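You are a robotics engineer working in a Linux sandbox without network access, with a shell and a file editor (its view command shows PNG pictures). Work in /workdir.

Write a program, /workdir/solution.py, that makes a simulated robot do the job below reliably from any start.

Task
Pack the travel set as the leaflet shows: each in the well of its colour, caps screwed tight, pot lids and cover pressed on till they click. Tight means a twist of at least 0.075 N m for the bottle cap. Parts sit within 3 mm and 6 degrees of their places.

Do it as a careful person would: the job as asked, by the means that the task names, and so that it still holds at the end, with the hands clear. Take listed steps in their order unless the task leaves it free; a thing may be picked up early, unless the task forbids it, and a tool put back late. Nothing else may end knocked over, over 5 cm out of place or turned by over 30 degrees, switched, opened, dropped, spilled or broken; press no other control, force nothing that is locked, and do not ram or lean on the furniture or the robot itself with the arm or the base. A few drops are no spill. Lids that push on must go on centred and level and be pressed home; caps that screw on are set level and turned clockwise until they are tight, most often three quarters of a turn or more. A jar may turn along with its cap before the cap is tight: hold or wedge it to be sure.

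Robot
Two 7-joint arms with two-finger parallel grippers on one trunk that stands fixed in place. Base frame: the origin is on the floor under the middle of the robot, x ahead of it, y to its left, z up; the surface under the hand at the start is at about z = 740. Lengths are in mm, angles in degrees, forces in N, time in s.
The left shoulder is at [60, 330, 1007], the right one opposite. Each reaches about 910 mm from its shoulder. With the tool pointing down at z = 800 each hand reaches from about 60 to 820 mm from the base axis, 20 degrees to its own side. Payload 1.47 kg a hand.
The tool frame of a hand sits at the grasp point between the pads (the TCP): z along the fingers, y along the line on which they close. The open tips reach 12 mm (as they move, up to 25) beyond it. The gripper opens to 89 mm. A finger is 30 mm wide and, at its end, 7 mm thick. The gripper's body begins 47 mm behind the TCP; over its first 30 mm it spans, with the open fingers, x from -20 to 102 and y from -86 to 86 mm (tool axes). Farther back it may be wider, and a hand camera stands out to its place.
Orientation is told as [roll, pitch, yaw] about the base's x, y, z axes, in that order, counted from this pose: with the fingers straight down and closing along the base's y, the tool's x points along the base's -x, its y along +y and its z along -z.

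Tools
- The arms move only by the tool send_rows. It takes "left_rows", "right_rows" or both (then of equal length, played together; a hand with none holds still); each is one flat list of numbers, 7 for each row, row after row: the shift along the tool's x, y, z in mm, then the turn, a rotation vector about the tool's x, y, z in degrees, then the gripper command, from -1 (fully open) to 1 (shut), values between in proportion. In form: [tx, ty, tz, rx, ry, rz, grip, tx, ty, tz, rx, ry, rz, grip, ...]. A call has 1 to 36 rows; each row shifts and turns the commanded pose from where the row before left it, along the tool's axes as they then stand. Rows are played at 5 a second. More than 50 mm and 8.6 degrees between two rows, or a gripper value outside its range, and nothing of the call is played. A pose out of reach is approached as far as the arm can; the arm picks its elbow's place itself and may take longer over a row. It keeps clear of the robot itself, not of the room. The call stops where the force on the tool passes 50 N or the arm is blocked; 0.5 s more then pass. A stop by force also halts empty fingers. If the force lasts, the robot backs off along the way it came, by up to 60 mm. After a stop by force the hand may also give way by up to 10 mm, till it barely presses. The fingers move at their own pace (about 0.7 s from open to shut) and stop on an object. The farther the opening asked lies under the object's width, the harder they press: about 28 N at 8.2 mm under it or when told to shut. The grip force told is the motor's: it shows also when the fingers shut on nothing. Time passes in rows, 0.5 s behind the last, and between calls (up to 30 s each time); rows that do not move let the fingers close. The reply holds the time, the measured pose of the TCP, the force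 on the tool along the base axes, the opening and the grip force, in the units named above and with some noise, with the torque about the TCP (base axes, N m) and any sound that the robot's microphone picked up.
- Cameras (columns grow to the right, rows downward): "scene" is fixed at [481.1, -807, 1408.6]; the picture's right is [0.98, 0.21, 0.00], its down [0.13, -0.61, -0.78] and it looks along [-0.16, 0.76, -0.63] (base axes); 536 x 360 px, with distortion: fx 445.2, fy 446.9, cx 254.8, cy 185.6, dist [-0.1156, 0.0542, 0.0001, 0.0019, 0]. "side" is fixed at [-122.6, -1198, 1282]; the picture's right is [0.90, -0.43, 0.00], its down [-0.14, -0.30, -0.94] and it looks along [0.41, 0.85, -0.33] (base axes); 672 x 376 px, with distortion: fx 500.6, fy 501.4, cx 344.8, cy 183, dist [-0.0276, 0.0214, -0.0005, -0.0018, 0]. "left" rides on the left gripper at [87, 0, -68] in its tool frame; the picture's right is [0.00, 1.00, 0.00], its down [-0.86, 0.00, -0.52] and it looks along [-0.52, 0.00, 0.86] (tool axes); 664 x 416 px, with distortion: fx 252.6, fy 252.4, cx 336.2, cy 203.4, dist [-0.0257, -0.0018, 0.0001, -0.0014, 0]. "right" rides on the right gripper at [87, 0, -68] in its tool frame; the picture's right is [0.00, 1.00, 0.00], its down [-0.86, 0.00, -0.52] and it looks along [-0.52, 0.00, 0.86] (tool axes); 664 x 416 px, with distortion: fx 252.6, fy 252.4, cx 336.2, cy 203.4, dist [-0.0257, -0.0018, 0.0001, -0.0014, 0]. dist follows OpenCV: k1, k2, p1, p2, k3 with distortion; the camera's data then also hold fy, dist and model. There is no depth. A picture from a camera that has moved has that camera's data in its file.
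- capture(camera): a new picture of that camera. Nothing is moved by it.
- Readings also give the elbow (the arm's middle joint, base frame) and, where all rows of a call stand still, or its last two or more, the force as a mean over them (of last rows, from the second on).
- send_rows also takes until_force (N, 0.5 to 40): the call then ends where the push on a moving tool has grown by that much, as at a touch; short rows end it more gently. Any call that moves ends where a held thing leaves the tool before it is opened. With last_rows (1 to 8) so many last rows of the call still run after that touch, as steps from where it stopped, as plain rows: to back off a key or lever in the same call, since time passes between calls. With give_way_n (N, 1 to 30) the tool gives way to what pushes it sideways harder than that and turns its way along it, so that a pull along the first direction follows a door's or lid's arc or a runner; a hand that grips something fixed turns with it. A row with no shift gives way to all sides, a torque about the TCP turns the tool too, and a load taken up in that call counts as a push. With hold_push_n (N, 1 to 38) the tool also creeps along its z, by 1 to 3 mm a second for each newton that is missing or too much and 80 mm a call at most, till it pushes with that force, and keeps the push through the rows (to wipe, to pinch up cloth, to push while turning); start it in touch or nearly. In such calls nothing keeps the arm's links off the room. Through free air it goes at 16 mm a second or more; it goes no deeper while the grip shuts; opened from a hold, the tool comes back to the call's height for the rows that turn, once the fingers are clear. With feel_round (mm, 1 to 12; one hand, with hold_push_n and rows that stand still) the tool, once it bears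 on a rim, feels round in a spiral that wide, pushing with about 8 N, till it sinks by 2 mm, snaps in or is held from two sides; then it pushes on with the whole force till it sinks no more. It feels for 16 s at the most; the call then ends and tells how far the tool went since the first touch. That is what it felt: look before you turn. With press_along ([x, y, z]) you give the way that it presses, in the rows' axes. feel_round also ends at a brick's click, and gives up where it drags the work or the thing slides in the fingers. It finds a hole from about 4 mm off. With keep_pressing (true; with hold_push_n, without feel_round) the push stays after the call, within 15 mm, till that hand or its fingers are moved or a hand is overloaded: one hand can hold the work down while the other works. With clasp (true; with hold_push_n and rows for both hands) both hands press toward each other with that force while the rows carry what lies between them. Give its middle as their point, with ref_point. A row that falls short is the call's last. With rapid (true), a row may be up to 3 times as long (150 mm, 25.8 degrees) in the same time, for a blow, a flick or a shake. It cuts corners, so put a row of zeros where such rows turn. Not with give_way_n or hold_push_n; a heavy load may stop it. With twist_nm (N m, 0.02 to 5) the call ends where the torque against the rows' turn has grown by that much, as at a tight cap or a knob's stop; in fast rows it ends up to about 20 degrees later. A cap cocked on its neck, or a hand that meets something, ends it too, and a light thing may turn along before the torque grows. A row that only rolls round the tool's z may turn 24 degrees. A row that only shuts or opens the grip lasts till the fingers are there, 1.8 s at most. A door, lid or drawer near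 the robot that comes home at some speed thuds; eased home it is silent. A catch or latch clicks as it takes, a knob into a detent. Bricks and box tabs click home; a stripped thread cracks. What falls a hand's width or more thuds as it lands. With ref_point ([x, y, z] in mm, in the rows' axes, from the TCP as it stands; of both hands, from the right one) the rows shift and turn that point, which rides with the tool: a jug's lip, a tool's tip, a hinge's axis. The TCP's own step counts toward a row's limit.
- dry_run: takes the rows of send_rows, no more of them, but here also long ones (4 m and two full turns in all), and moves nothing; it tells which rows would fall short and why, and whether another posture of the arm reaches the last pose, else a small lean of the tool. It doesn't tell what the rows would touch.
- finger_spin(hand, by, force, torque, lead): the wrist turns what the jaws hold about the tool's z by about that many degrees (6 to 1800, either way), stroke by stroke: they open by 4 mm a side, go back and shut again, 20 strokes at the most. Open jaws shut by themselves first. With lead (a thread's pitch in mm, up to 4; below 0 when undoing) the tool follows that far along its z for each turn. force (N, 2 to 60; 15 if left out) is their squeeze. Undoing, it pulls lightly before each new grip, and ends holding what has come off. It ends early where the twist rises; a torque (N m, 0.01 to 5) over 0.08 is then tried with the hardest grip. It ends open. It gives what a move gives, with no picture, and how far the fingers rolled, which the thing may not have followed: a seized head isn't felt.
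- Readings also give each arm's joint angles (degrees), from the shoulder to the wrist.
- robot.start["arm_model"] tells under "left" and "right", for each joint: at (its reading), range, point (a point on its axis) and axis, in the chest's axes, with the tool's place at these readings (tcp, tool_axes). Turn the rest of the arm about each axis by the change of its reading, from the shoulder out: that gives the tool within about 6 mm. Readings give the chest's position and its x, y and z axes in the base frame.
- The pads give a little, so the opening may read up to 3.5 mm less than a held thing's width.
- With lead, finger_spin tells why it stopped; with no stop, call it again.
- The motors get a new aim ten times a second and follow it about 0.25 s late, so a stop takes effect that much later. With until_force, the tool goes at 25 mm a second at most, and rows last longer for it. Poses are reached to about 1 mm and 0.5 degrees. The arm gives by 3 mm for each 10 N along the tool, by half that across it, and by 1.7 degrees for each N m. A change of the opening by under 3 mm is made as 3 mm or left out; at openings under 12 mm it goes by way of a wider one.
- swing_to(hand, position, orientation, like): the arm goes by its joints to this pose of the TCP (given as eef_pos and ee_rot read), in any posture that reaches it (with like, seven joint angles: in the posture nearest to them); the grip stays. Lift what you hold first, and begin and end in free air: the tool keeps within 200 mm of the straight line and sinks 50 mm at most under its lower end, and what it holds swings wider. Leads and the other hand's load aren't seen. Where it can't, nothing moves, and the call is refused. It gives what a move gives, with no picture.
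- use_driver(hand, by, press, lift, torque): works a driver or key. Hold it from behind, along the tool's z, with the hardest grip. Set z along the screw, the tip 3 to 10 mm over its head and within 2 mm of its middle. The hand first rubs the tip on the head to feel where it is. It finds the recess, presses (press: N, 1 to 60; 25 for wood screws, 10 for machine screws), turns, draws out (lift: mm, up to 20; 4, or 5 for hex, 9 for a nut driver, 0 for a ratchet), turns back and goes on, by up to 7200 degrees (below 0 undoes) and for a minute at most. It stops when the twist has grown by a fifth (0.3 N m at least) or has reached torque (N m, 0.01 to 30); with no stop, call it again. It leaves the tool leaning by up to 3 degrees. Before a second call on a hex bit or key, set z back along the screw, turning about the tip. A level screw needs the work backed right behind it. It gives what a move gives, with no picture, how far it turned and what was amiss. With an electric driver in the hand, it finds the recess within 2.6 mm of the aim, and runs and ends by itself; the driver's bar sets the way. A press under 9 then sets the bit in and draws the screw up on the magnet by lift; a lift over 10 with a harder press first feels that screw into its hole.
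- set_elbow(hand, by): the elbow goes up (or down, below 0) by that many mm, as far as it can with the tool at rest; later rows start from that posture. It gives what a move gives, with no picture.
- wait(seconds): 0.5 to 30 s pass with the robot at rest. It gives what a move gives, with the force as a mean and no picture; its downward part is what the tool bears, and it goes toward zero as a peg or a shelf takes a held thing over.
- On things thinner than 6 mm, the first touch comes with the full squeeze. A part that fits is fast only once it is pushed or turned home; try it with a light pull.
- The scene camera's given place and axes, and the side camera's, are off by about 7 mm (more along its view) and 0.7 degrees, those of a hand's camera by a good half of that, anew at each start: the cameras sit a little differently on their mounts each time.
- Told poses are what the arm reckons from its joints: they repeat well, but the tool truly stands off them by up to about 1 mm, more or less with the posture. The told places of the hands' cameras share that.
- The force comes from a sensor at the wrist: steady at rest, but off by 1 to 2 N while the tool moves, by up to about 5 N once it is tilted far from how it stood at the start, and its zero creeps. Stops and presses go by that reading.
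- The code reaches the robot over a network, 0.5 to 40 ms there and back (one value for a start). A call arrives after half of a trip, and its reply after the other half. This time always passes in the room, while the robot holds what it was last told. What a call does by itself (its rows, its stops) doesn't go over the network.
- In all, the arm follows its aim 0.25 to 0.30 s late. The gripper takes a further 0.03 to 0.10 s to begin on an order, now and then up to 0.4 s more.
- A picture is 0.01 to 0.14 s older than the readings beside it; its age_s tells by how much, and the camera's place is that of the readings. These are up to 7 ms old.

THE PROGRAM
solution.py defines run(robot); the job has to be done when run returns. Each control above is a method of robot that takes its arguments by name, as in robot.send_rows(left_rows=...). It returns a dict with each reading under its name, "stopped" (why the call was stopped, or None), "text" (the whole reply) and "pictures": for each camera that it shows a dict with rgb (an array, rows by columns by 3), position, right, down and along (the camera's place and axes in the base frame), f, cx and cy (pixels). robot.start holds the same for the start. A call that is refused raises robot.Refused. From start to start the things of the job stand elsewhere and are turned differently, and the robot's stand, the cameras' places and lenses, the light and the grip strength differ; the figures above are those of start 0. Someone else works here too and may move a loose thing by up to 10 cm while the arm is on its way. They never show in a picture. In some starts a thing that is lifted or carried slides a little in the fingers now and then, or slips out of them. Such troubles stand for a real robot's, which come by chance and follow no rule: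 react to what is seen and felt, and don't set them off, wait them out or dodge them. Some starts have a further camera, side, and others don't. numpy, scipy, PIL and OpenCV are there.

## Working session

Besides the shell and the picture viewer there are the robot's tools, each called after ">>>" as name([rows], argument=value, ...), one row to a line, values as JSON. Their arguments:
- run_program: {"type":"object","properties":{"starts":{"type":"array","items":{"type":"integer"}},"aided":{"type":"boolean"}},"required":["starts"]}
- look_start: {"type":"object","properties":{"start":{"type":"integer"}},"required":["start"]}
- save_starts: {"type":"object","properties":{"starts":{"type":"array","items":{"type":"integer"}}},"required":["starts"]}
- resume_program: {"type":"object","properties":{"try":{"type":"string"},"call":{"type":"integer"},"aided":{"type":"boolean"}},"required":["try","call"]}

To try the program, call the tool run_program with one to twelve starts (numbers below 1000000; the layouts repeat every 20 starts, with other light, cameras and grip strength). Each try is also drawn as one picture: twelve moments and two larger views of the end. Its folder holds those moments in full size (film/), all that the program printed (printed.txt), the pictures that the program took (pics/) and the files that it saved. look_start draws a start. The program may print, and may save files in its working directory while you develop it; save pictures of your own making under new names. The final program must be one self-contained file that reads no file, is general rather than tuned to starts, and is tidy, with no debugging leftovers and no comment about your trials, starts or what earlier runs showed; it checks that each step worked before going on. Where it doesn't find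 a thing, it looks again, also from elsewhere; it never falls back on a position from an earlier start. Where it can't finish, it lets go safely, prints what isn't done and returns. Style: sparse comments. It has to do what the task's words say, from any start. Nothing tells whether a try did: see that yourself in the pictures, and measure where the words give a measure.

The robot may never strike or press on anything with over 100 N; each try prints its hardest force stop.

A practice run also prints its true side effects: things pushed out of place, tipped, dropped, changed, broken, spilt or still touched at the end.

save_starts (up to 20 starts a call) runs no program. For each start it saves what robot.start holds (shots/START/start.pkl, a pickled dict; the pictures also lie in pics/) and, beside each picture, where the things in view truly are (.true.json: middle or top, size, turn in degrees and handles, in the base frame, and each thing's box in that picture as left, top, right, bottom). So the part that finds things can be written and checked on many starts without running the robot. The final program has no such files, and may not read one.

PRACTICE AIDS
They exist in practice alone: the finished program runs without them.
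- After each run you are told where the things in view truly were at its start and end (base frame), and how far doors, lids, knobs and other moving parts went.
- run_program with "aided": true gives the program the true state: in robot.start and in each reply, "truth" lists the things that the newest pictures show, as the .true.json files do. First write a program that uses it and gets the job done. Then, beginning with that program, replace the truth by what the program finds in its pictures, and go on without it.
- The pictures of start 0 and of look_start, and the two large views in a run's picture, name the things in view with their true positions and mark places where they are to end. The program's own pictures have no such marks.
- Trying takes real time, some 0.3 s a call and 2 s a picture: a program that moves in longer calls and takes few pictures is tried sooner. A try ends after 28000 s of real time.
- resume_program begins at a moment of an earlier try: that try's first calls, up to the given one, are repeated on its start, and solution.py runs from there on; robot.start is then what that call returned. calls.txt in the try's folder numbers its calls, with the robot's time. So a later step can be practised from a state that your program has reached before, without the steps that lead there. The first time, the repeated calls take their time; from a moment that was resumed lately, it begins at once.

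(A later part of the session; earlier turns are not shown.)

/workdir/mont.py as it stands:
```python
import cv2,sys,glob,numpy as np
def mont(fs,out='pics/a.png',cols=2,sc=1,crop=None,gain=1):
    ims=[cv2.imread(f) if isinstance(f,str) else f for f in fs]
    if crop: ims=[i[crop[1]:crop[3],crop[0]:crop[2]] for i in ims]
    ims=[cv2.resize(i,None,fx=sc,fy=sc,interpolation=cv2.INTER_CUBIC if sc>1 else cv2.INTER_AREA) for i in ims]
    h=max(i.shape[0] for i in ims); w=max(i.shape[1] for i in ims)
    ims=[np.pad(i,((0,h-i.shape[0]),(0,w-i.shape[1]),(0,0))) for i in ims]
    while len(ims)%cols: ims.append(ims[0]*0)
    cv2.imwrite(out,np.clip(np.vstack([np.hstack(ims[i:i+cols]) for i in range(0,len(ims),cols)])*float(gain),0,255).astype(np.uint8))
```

View /workdir/pics/a.png

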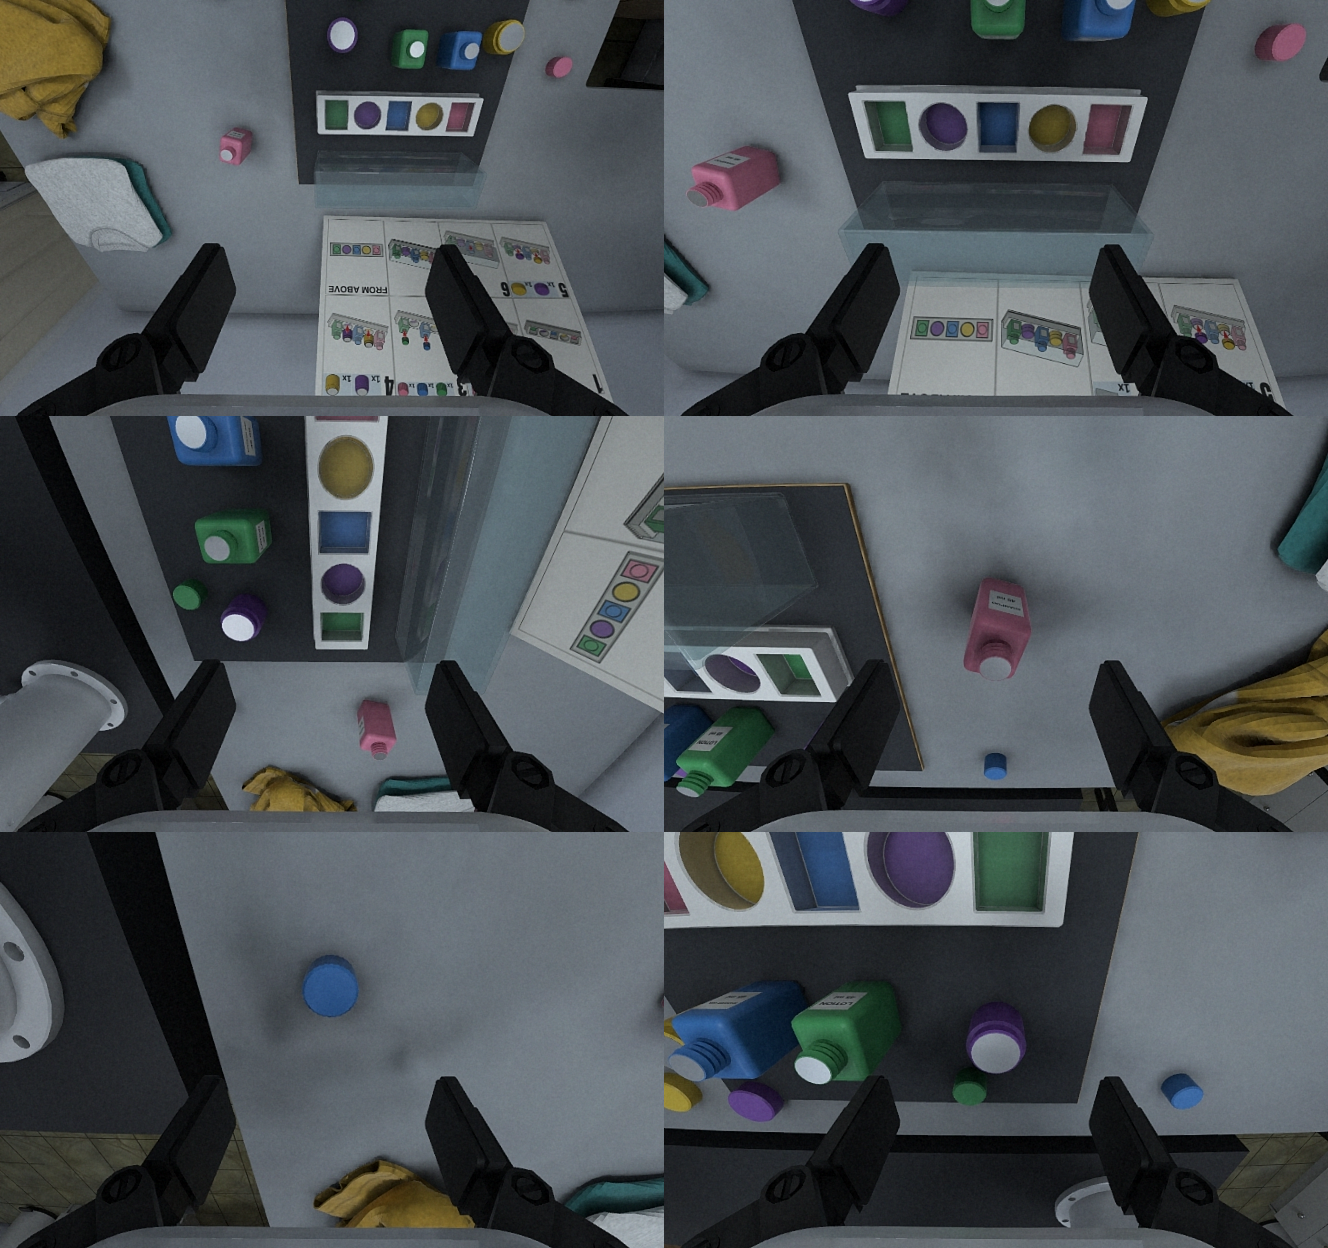

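```bash
mkdir -p /workdir/src && cd /workdir && cat > src/a_geo.py <<'E'
"""Packs the travel set: bottles, caps, pots, lids and cover, seen through the hand cameras."""
from dataclasses import dataclass

import cv2
import numpy as np
from numpy.linalg import inv, norm
from scipy.spatial.transform import Rotation

UP = np.array([0.0, 0.0, 1.0])
TABLE = 740.0
BOARD = 6.0
WIDEST = 88.8


# ---- geometry

def pose(place=(0, 0, 0), turn=(0, 0, 0)):
    T = np.eye(4)
    T[:3, :3] = cv2.Rodrigues(np.radians(np.asarray(turn, float)))[0]
    T[:3, 3] = place
    return T


def apply(T, points):
    return np.asarray(points, float) @ T[:3, :3].T + T[:3, 3]


def turn_of(T):
    return Rotation.from_matrix(T[:3, :3]).as_rotvec(degrees=True)


def unit(v):
    return v / (norm(v, axis=-1, keepdims=True) + 1e-12)


def wrap(angle, period=360):
    return (angle + period / 2) % period - period / 2


def between(a, b):
    return np.degrees(np.arctan2(norm(np.cross(a, b)), np.dot(a, b)))


def swing(a, b):
    """The shortest turn that takes direction a to b."""
    return pose(turn=unit(np.cross(a, b)) * between(a, b))


def standing(place, yaw=0.0, up=UP):
    return pose(place) @ swing(UP, up) @ pose(turn=(0, 0, yaw))


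def yaw_of(T):
    level = swing(T[:3, 2], UP) @ T
    return np.degrees(np.arctan2(level[1, 0], level[0, 0]))


def shifted(T, by):
    return pose(by) @ T


def raised(T, z):
    return shifted(T, (0, 0, z - T[2, 3]))


FLIP = np.diag([-1.0, 1.0, -1.0, 1.0])


def tool(place, yaw=0.0, up=UP):
    """A tool pose whose fingers point against up."""
    return standing(place, yaw, up) @ FLIP


def tip_length(opening):
    """How far the finger tips reach beyond the TCP; the fingers swing on 55 mm links."""
    return np.sqrt(55 ** 2 - (opening / 2 - 8.9) ** 2) - 30.0


def solve(residuals, sigmas, scale, rounds=3, x=None):
    """Robust Gauss-Newton fit with a prior of zero on each unknown."""
    sigmas = np.asarray(sigmas, float)
    x = np.zeros(len(sigmas)) if x is None else x
    for i in range(rounds):
        r = residuals(x)
        J = np.stack([(residuals(x + e) - r) / 1e-3 for e in np.eye(len(x)) * 1e-3], 1)
        w = (1 + (r / scale) ** 2) ** (-2.0 if i else -1.0)
        x = x - np.linalg.solve(J.T @ (J * w[:, None]) + np.diag(sigmas ** -2), J.T @ (w * r) + x / sigmas ** 2)
    return x, residuals(x)
E
cat > dev_survey.py <<'E'
class Arm:
    def __init__(self, robot, side):
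        self.robot, self.side = robot, side
        self.sign = 1 if side == "left" else -1
        self.shoulder = np.array([60.0, 330.0 * self.sign])
        self.read(robot.start); self.aim = self.at; self.opening = WIDEST
    def read(self, o):
        self.o=o
        self.at = pose(o[self.side + "_eef_pos"])
        self.at[:3, :3] = Rotation.from_euler("xyz", o[self.side + "_ee_rot"], degrees=True).as_matrix()
        self.at = self.at @ FLIP
        self.wrist = o[self.side + "_joint angles"][6]
    def neutral(self, T):
        d = T[:2, 3] - self.shoulder
        return np.degrees(np.arctan2(d[1], d[0])) + 180 * self.sign
    def path(self, T, step=45, n=None):
        A=self.aim
        now = self.neutral(A) + self.sign * self.wrist
        y0 = now + wrap(yaw_of(A @ FLIP) - now)
        y1 = self.neutral(T) + wrap(yaw_of(T @ FLIP) - self.neutral(T))
        need = int(max(norm(T[:3, 3] - A[:3, 3]) / step, np.hypot(y1 - y0, between(A[:3, 2], T[:3, 2])*1.2) / 8)) + 1
        n = n or need
        return [tool(A[:3, 3] + (T[:3, 3] - A[:3, 3]) * s, y0 + (y1 - y0) * s, -unit(A[:3, 2] * (1 - s) + T[:3, 2] * s)) for s in np.arange(1, n + 1) / n]
    def rows(self, path):
        out=[]; A=self.aim
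        for T in path:
            D=inv(A)@T; out.append([*D[:3,3],*turn_of(D),1-2*self.opening/WIDEST]); A=T
        return out
def move(*pairs):
    n=max(len(a.path(T)) for a,T in pairs)
    rows={a.side+'_rows':a.rows(a.path(T,n=n)+[T]) for a,T in pairs}
    for i in range(0,n+1,36):
        o=pairs[0][0].robot.send_rows(**{k:np.ravel(v[i:i+36]).tolist() for k,v in rows.items()})
        if o['stopped']: print('STOP',o['stopped'])
    for a,T in pairs:
        a.read(o); a.aim=T
        if norm(a.at[:3,3]-T[:3,3])>2 or norm(turn_of(inv(a.at)@T))>1: print('short',a.side,T[:3,3],yaw_of(T@FLIP),o['text'])
def run(robot):
    L,R=Arm(robot,'left'),Arm(robot,'right')
    c=[t for t in robot.start['truth'] if t['name']=='travel case']
    c=np.array(c[0]['centre']) if c else np.array([430,-50,758])
    for yaw in (20,100,180,270):
        move((L,tool([c[0]-40,c[1]+170,1040],yaw)),(R,tool([c[0]-40,c[1]-170,1040],-yaw)))
        robot.capture(camera='left'); robot.capture(camera='right')
    for a,b in ((R,L),(L,R)):
        move((b,tool([330,b.sign*450,1020],b.sign*200)))
        for yaw,t in ((270,20),(180,-20),(90,20),(90,-25)):
            Q=pose(turn=(0,0,a.sign*yaw))@pose(turn=(0,t,0))@FLIP
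            cam=c+[0,0,12]-Q[:3,:3]@np.array([-.33,0,.94])*230
            move((a,shifted(Q,cam-Q[:3,:3]@[87,0,-68]))); robot.capture(camera=a.side)
    print(R.o['clock'],L.o['clock'])
    for p,y in (([240,-283,765],-150),([240,-283,765],30),([230,-330,765],-180),([700,100,765],-180)):
        o=robot.dry_run(right_rows=np.ravel(R.rows(R.path(tool(p,y),n=6))).tolist()); print({k:v for k,v in o.items() if k in('text','stopped')},list(o))
E
cat src/a_geo.py dev_survey.py > solution.py; python -c "import solution"
```

```text
(no output)
```

>>> run_program(starts=[0,2], aided=true)

```text
start 0: the program ran to its end; ended at 41 s after 34 calls; force stops 0; side effects: none; picture: runs/011_start0/film.png
truly, at the start (base frame, mm): travel case middle [409.0, -116.0, 758.0], turned -90.0 degrees; travel bottle middle [452.0, -349.0, 774.0], turned 74.0 degrees; cream pot middle [314.0, 3.0, 763.0], turned -113.0 degrees; travel bottle middle [330.0, -56.0, 780.0], turned -90.0 degrees; cream pot middle [316.0, -196.0, 763.0], turned -33.0 degrees; travel bottle middle [329.0, -116.0, 780.0], turned -90.0 degrees; bottle cap middle [344.0, 100.0, 748.0], turned -47.0 degrees; pot lid middle [246.0, 89.0, 746.0], turned 144.0 degrees; bottle cap middle [255.0, -347.0, 748.0], turned 33.0 degrees; pot lid middle [243.0, 8.0, 752.0], turned 105.0 degrees; bottle cap middle [266.0, -175.0, 754.0], turned -90.0 degrees; case cover middle [496.0, -117.0, 786.0], turned -90.0 degrees; black work board middle [384.0, -116.0, 743.0], turned -90.0 degrees; travel leaflet middle [693.0, -18.0, 873.0], turned -92.0 degrees
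truly, at the end (base frame, mm): travel case middle [409.0, -116.0, 758.0], turned -90.0 degrees; travel bottle middle [452.0, -349.0, 774.0], turned 74.0 degrees; cream pot middle [314.0, 3.0, 763.0], turned -113.0 degrees; travel bottle middle [330.0, -56.0, 780.0], turned -90.0 degrees; cream pot middle [316.0, -196.0, 763.0], turned -33.0 degrees; travel bottle middle [329.0, -116.0, 780.0], turned -90.0 degrees; bottle cap middle [344.0, 100.0, 748.0], turned -47.0 degrees; pot lid middle [246.0, 89.0, 746.0], turned 144.0 degrees; bottle cap middle [255.0, -347.0, 748.0], turned 33.0 degrees; pot lid middle [243.0, 8.0, 752.0], turned 105.0 degrees; bottle cap middle [266.0, -175.0, 754.0], turned -90.0 degrees; case cover middle [496.0, -117.0, 786.0], turned -90.0 degrees; black work board middle [384.0, -116.0, 743.0], turned -90.0 degrees; yellow t-shirt middle [332.0, -602.0, 763.0], its own corners (two of the hem, then the upper outer ends) [[243.0, -622.0, 742.0], [313.0, -681.0, 755.0], [388.0, -690.0, 751.0], [297.0, -501.0, 741.0]], the middle of its top edge [439.0, -635.0, 754.0], 24% lying open; travel leaflet middle [693.0, -18.0, 873.0], turned -92.0 degrees; folded white t-shirt middle [568.0, -614.0, 770.0], turned -89.0 degrees
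28.3 41.0
{'stopped': None, 'text': 'every row is in reach'} ['stopped', 'text', 'every row is in reach', 'truth', 'pictures']
{'stopped': None, 'text': 'right hand would fall short: row 6 (row 6: joint 4, 7 at its end (1 is at the shoulder); short by 28.0 mm and 11.0 degrees; another posture of the arm reaches the last pose)'} ['stopped', 'text', 'right hand would fall short', 'truth', 'pictures']
{'stopped': None, 'text': 'right hand would fall short: row 6 (row 6: joint 4 at its end (1 is at the shoulder); short by 9.0 mm and 1.0 degrees; another posture of the arm reaches the last pose)'} ['stopped', 'text', 'right hand would fall short', 'truth', 'pictures']
{'stopped': None, 'text': 'right hand would fall short: row 1, 2, 3, 4, 5, 6 (row 1: the arm would meet the other arm; short by 12.0 mm and 0.0 degrees; no clear posture reaches the last pose from here)'} ['stopped', 'text', 'right hand would fall short', 'truth', 'pictures']

start 2: the program ran to its end; ended at 50 s after 35 calls; force stops 0; side effects: none; picture: runs/011_start2/film.png
truly, at the start (base frame, mm): travel case middle [403.0, 35.0, 758.0], turned -90.0 degrees; travel bottle middle [279.0, -18.0, 780.0], turned -57.0 degrees; cream pot middle [234.0, 233.0, 757.0], turned 177.0 degrees; travel bottle middle [323.0, 95.0, 780.0], turned -90.0 degrees; cream pot middle [421.0, -199.0, 757.0], turned -25.0 degrees; travel bottle middle [323.0, 35.0, 780.0], turned -90.0 degrees; bottle cap middle [263.0, -157.0, 748.0], turned -79.0 degrees; pot lid middle [234.0, 82.0, 752.0], turned 159.0 degrees; bottle cap middle [260.0, -85.0, 754.0], turned -90.0 degrees; pot lid middle [459.0, 270.0, 746.0], turned 178.0 degrees; bottle cap middle [285.0, 247.0, 748.0], turned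 -67.0 degrees; case cover middle [497.0, 80.0, 775.0], turned 84.0 degrees; black work board middle [378.0, 35.0, 743.0], turned -90.0 degrees; travel leaflet middle [696.0, 13.0, 873.0], turned -88.0 degrees
truly, at the end (base frame, mm): travel case middle [403.0, 35.0, 758.0], turned -90.0 degrees; travel bottle middle [279.0, -18.0, 780.0], turned -57.0 degrees; cream pot middle [234.0, 233.0, 757.0], turned 177.0 degrees; travel bottle middle [323.0, 95.0, 780.0], turned -90.0 degrees; cream pot middle [421.0, -199.0, 757.0], turned -25.0 degrees; travel bottle middle [323.0, 35.0, 780.0], turned -90.0 degrees; bottle cap middle [263.0, -157.0, 748.0], turned -79.0 degrees; pot lid middle [234.0, 82.0, 752.0], turned 159.0 degrees; bottle cap middle [260.0, -85.0, 754.0], turned -90.0 degrees; pot lid middle [459.0, 270.0, 746.0], turned 178.0 degrees; bottle cap middle [285.0, 247.0, 748.0], turned -67.0 degrees; case cover middle [497.0, 80.0, 775.0], turned 84.0 degrees; black work board middle [378.0, 35.0, 743.0], turned -90.0 degrees; yellow t-shirt middle [332.0, -452.0, 763.0], its own corners (two of the hem, then the upper outer ends) [[243.0, -472.0, 742.0], [313.0, -531.0, 755.0], [387.0, -540.0, 751.0], [297.0, -351.0, 741.0]], the middle of its top edge [439.0, -485.0, 754.0], 24% lying open; travel leaflet middle [696.0, 13.0, 873.0], turned -88.0 degrees; folded white t-shirt middle [568.0, -464.0, 770.0], turned -89.0 degrees
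37.6 49.7
{'stopped': None, 'text': "right hand would fall short: row 5, 6 (row 5: the arm would meet the robot's body; short by 44.0 mm and 7.0 degrees; another posture of the arm reaches the last pose)"} ['stopped', 'text', 'right hand would fall short', 'truth', 'pictures']
{'stopped': None, 'text': "right hand would fall short: row 5, 6 (row 5: the arm would meet the robot's body; short by 4.0 mm and 2.0 degrees; another posture of the arm reaches the last pose)"} ['stopped', 'text', 'right hand would fall short', 'truth', 'pictures']
{'stopped': None, 'text': "right hand would fall short: row 4, 5, 6 (row 4: the arm would meet the robot's body; short by 6.0 mm and 0.0 degrees; another posture of the arm reaches the last pose)"} ['stopped', 'text', 'right hand would fall short', 'truth', 'pictures']
{'stopped': None, 'text': 'right hand would fall short: row 6 (row 6: the arm would meet the other arm; short by 79.0 mm and 2.0 degrees; no clear posture reaches the last pose from here)'} ['stopped', 'text', 'right hand would fall short', 'truth', 'pictures']
```

```bash
cd /workdir && ls runs/011_start2/pics | head -70 | tr '\n' ' '; head -c 1500 runs/011_start2/calls.txt; python - <<'E'
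from mont import *
f=sorted(glob.glob('runs/011_start2/pics/*[tf]t.png')+glob.glob('runs/011_start2/pics/*ht.png'))
print(f)
mont(f[:18],cols=3,sc=.75)
E
```

```text
000_left.json 000_left.png 000_right.json 000_right.png 000_scene.json 000_scene.png 000_side.json 000_side.png 004_left.json 004_left.png 005_right.json 005_right.png 008_left.json 008_left.png 009_right.json 009_right.png 011_left.json 011_left.png 012_right.json 012_right.png 015_left.json 015_left.png 016_right.json 016_right.png 019_right.json 019_right.png 022_right.json 022_right.png 024_right.json 024_right.png 027_right.json 027_right.png 031_left.json 031_left.png 033_left.json 033_left.png 036_left.json 036_left.png 038_left.json 038_left.png 1 7.9 s send_rows
2 10.1 s send_rows
3 10.1 s capture
4 10.1 s capture
5 13.1 s send_rows
6 13.1 s capture
7 13.1 s capture
8 16.1 s send_rows
9 16.1 s capture
10 16.1 s capture
11 19.3 s send_rows
12 19.3 s capture
13 19.3 s capture
14 21.9 s send_rows
15 24.1 s send_rows
16 24.1 s capture
17 27.4 s send_rows
18 27.5 s capture
19 30.9 s send_rows
20 30.9 s capture
21 33.0 s send_rows
22 33.0 s capture
23 37.6 s send_rows
24 40.8 s send_rows
25 40.8 s capture
26 44.2 s send_rows
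27 44.2 s capture
28 47.6 s send_rows
29 47.6 s capture
30 49.7 s send_rows
31 49.8 s capture
32 49.8 s dry_run
33 49.8 s dry_run
34 49.8 s dry_run
35 49.8 s dry_run
['runs/011_start2/pics/000_left.png', 'runs/011_start2/pics/000_right.png', 'runs/011_start2/pics/004_left.png', 'runs/011_start2/pics/005_right.png', 'runs/011_start2/pics/008_left.png', 'runs/011_start2/pics/009_right.png', 'runs/011_start2/pics/011_left.png', 'runs/011_start2/pics/012_right.png', 'runs/011_start2/pics/015_left.png', 'runs/011_start2/pics/016_right.png', 'runs/011_start2/pics/019_right.png', 'runs/011_start2/pics/022_right.png', 'runs/011_start2/pics/024_right.png', 'runs/011_start2/pics/027_right.png', 'runs/011_start2/pics/031_left.png', 'runs/011_start2/pics/033_left.png', 'runs/011_start2/pics/036_left.png', 'runs/011_start2/pics/038_left.png']
```

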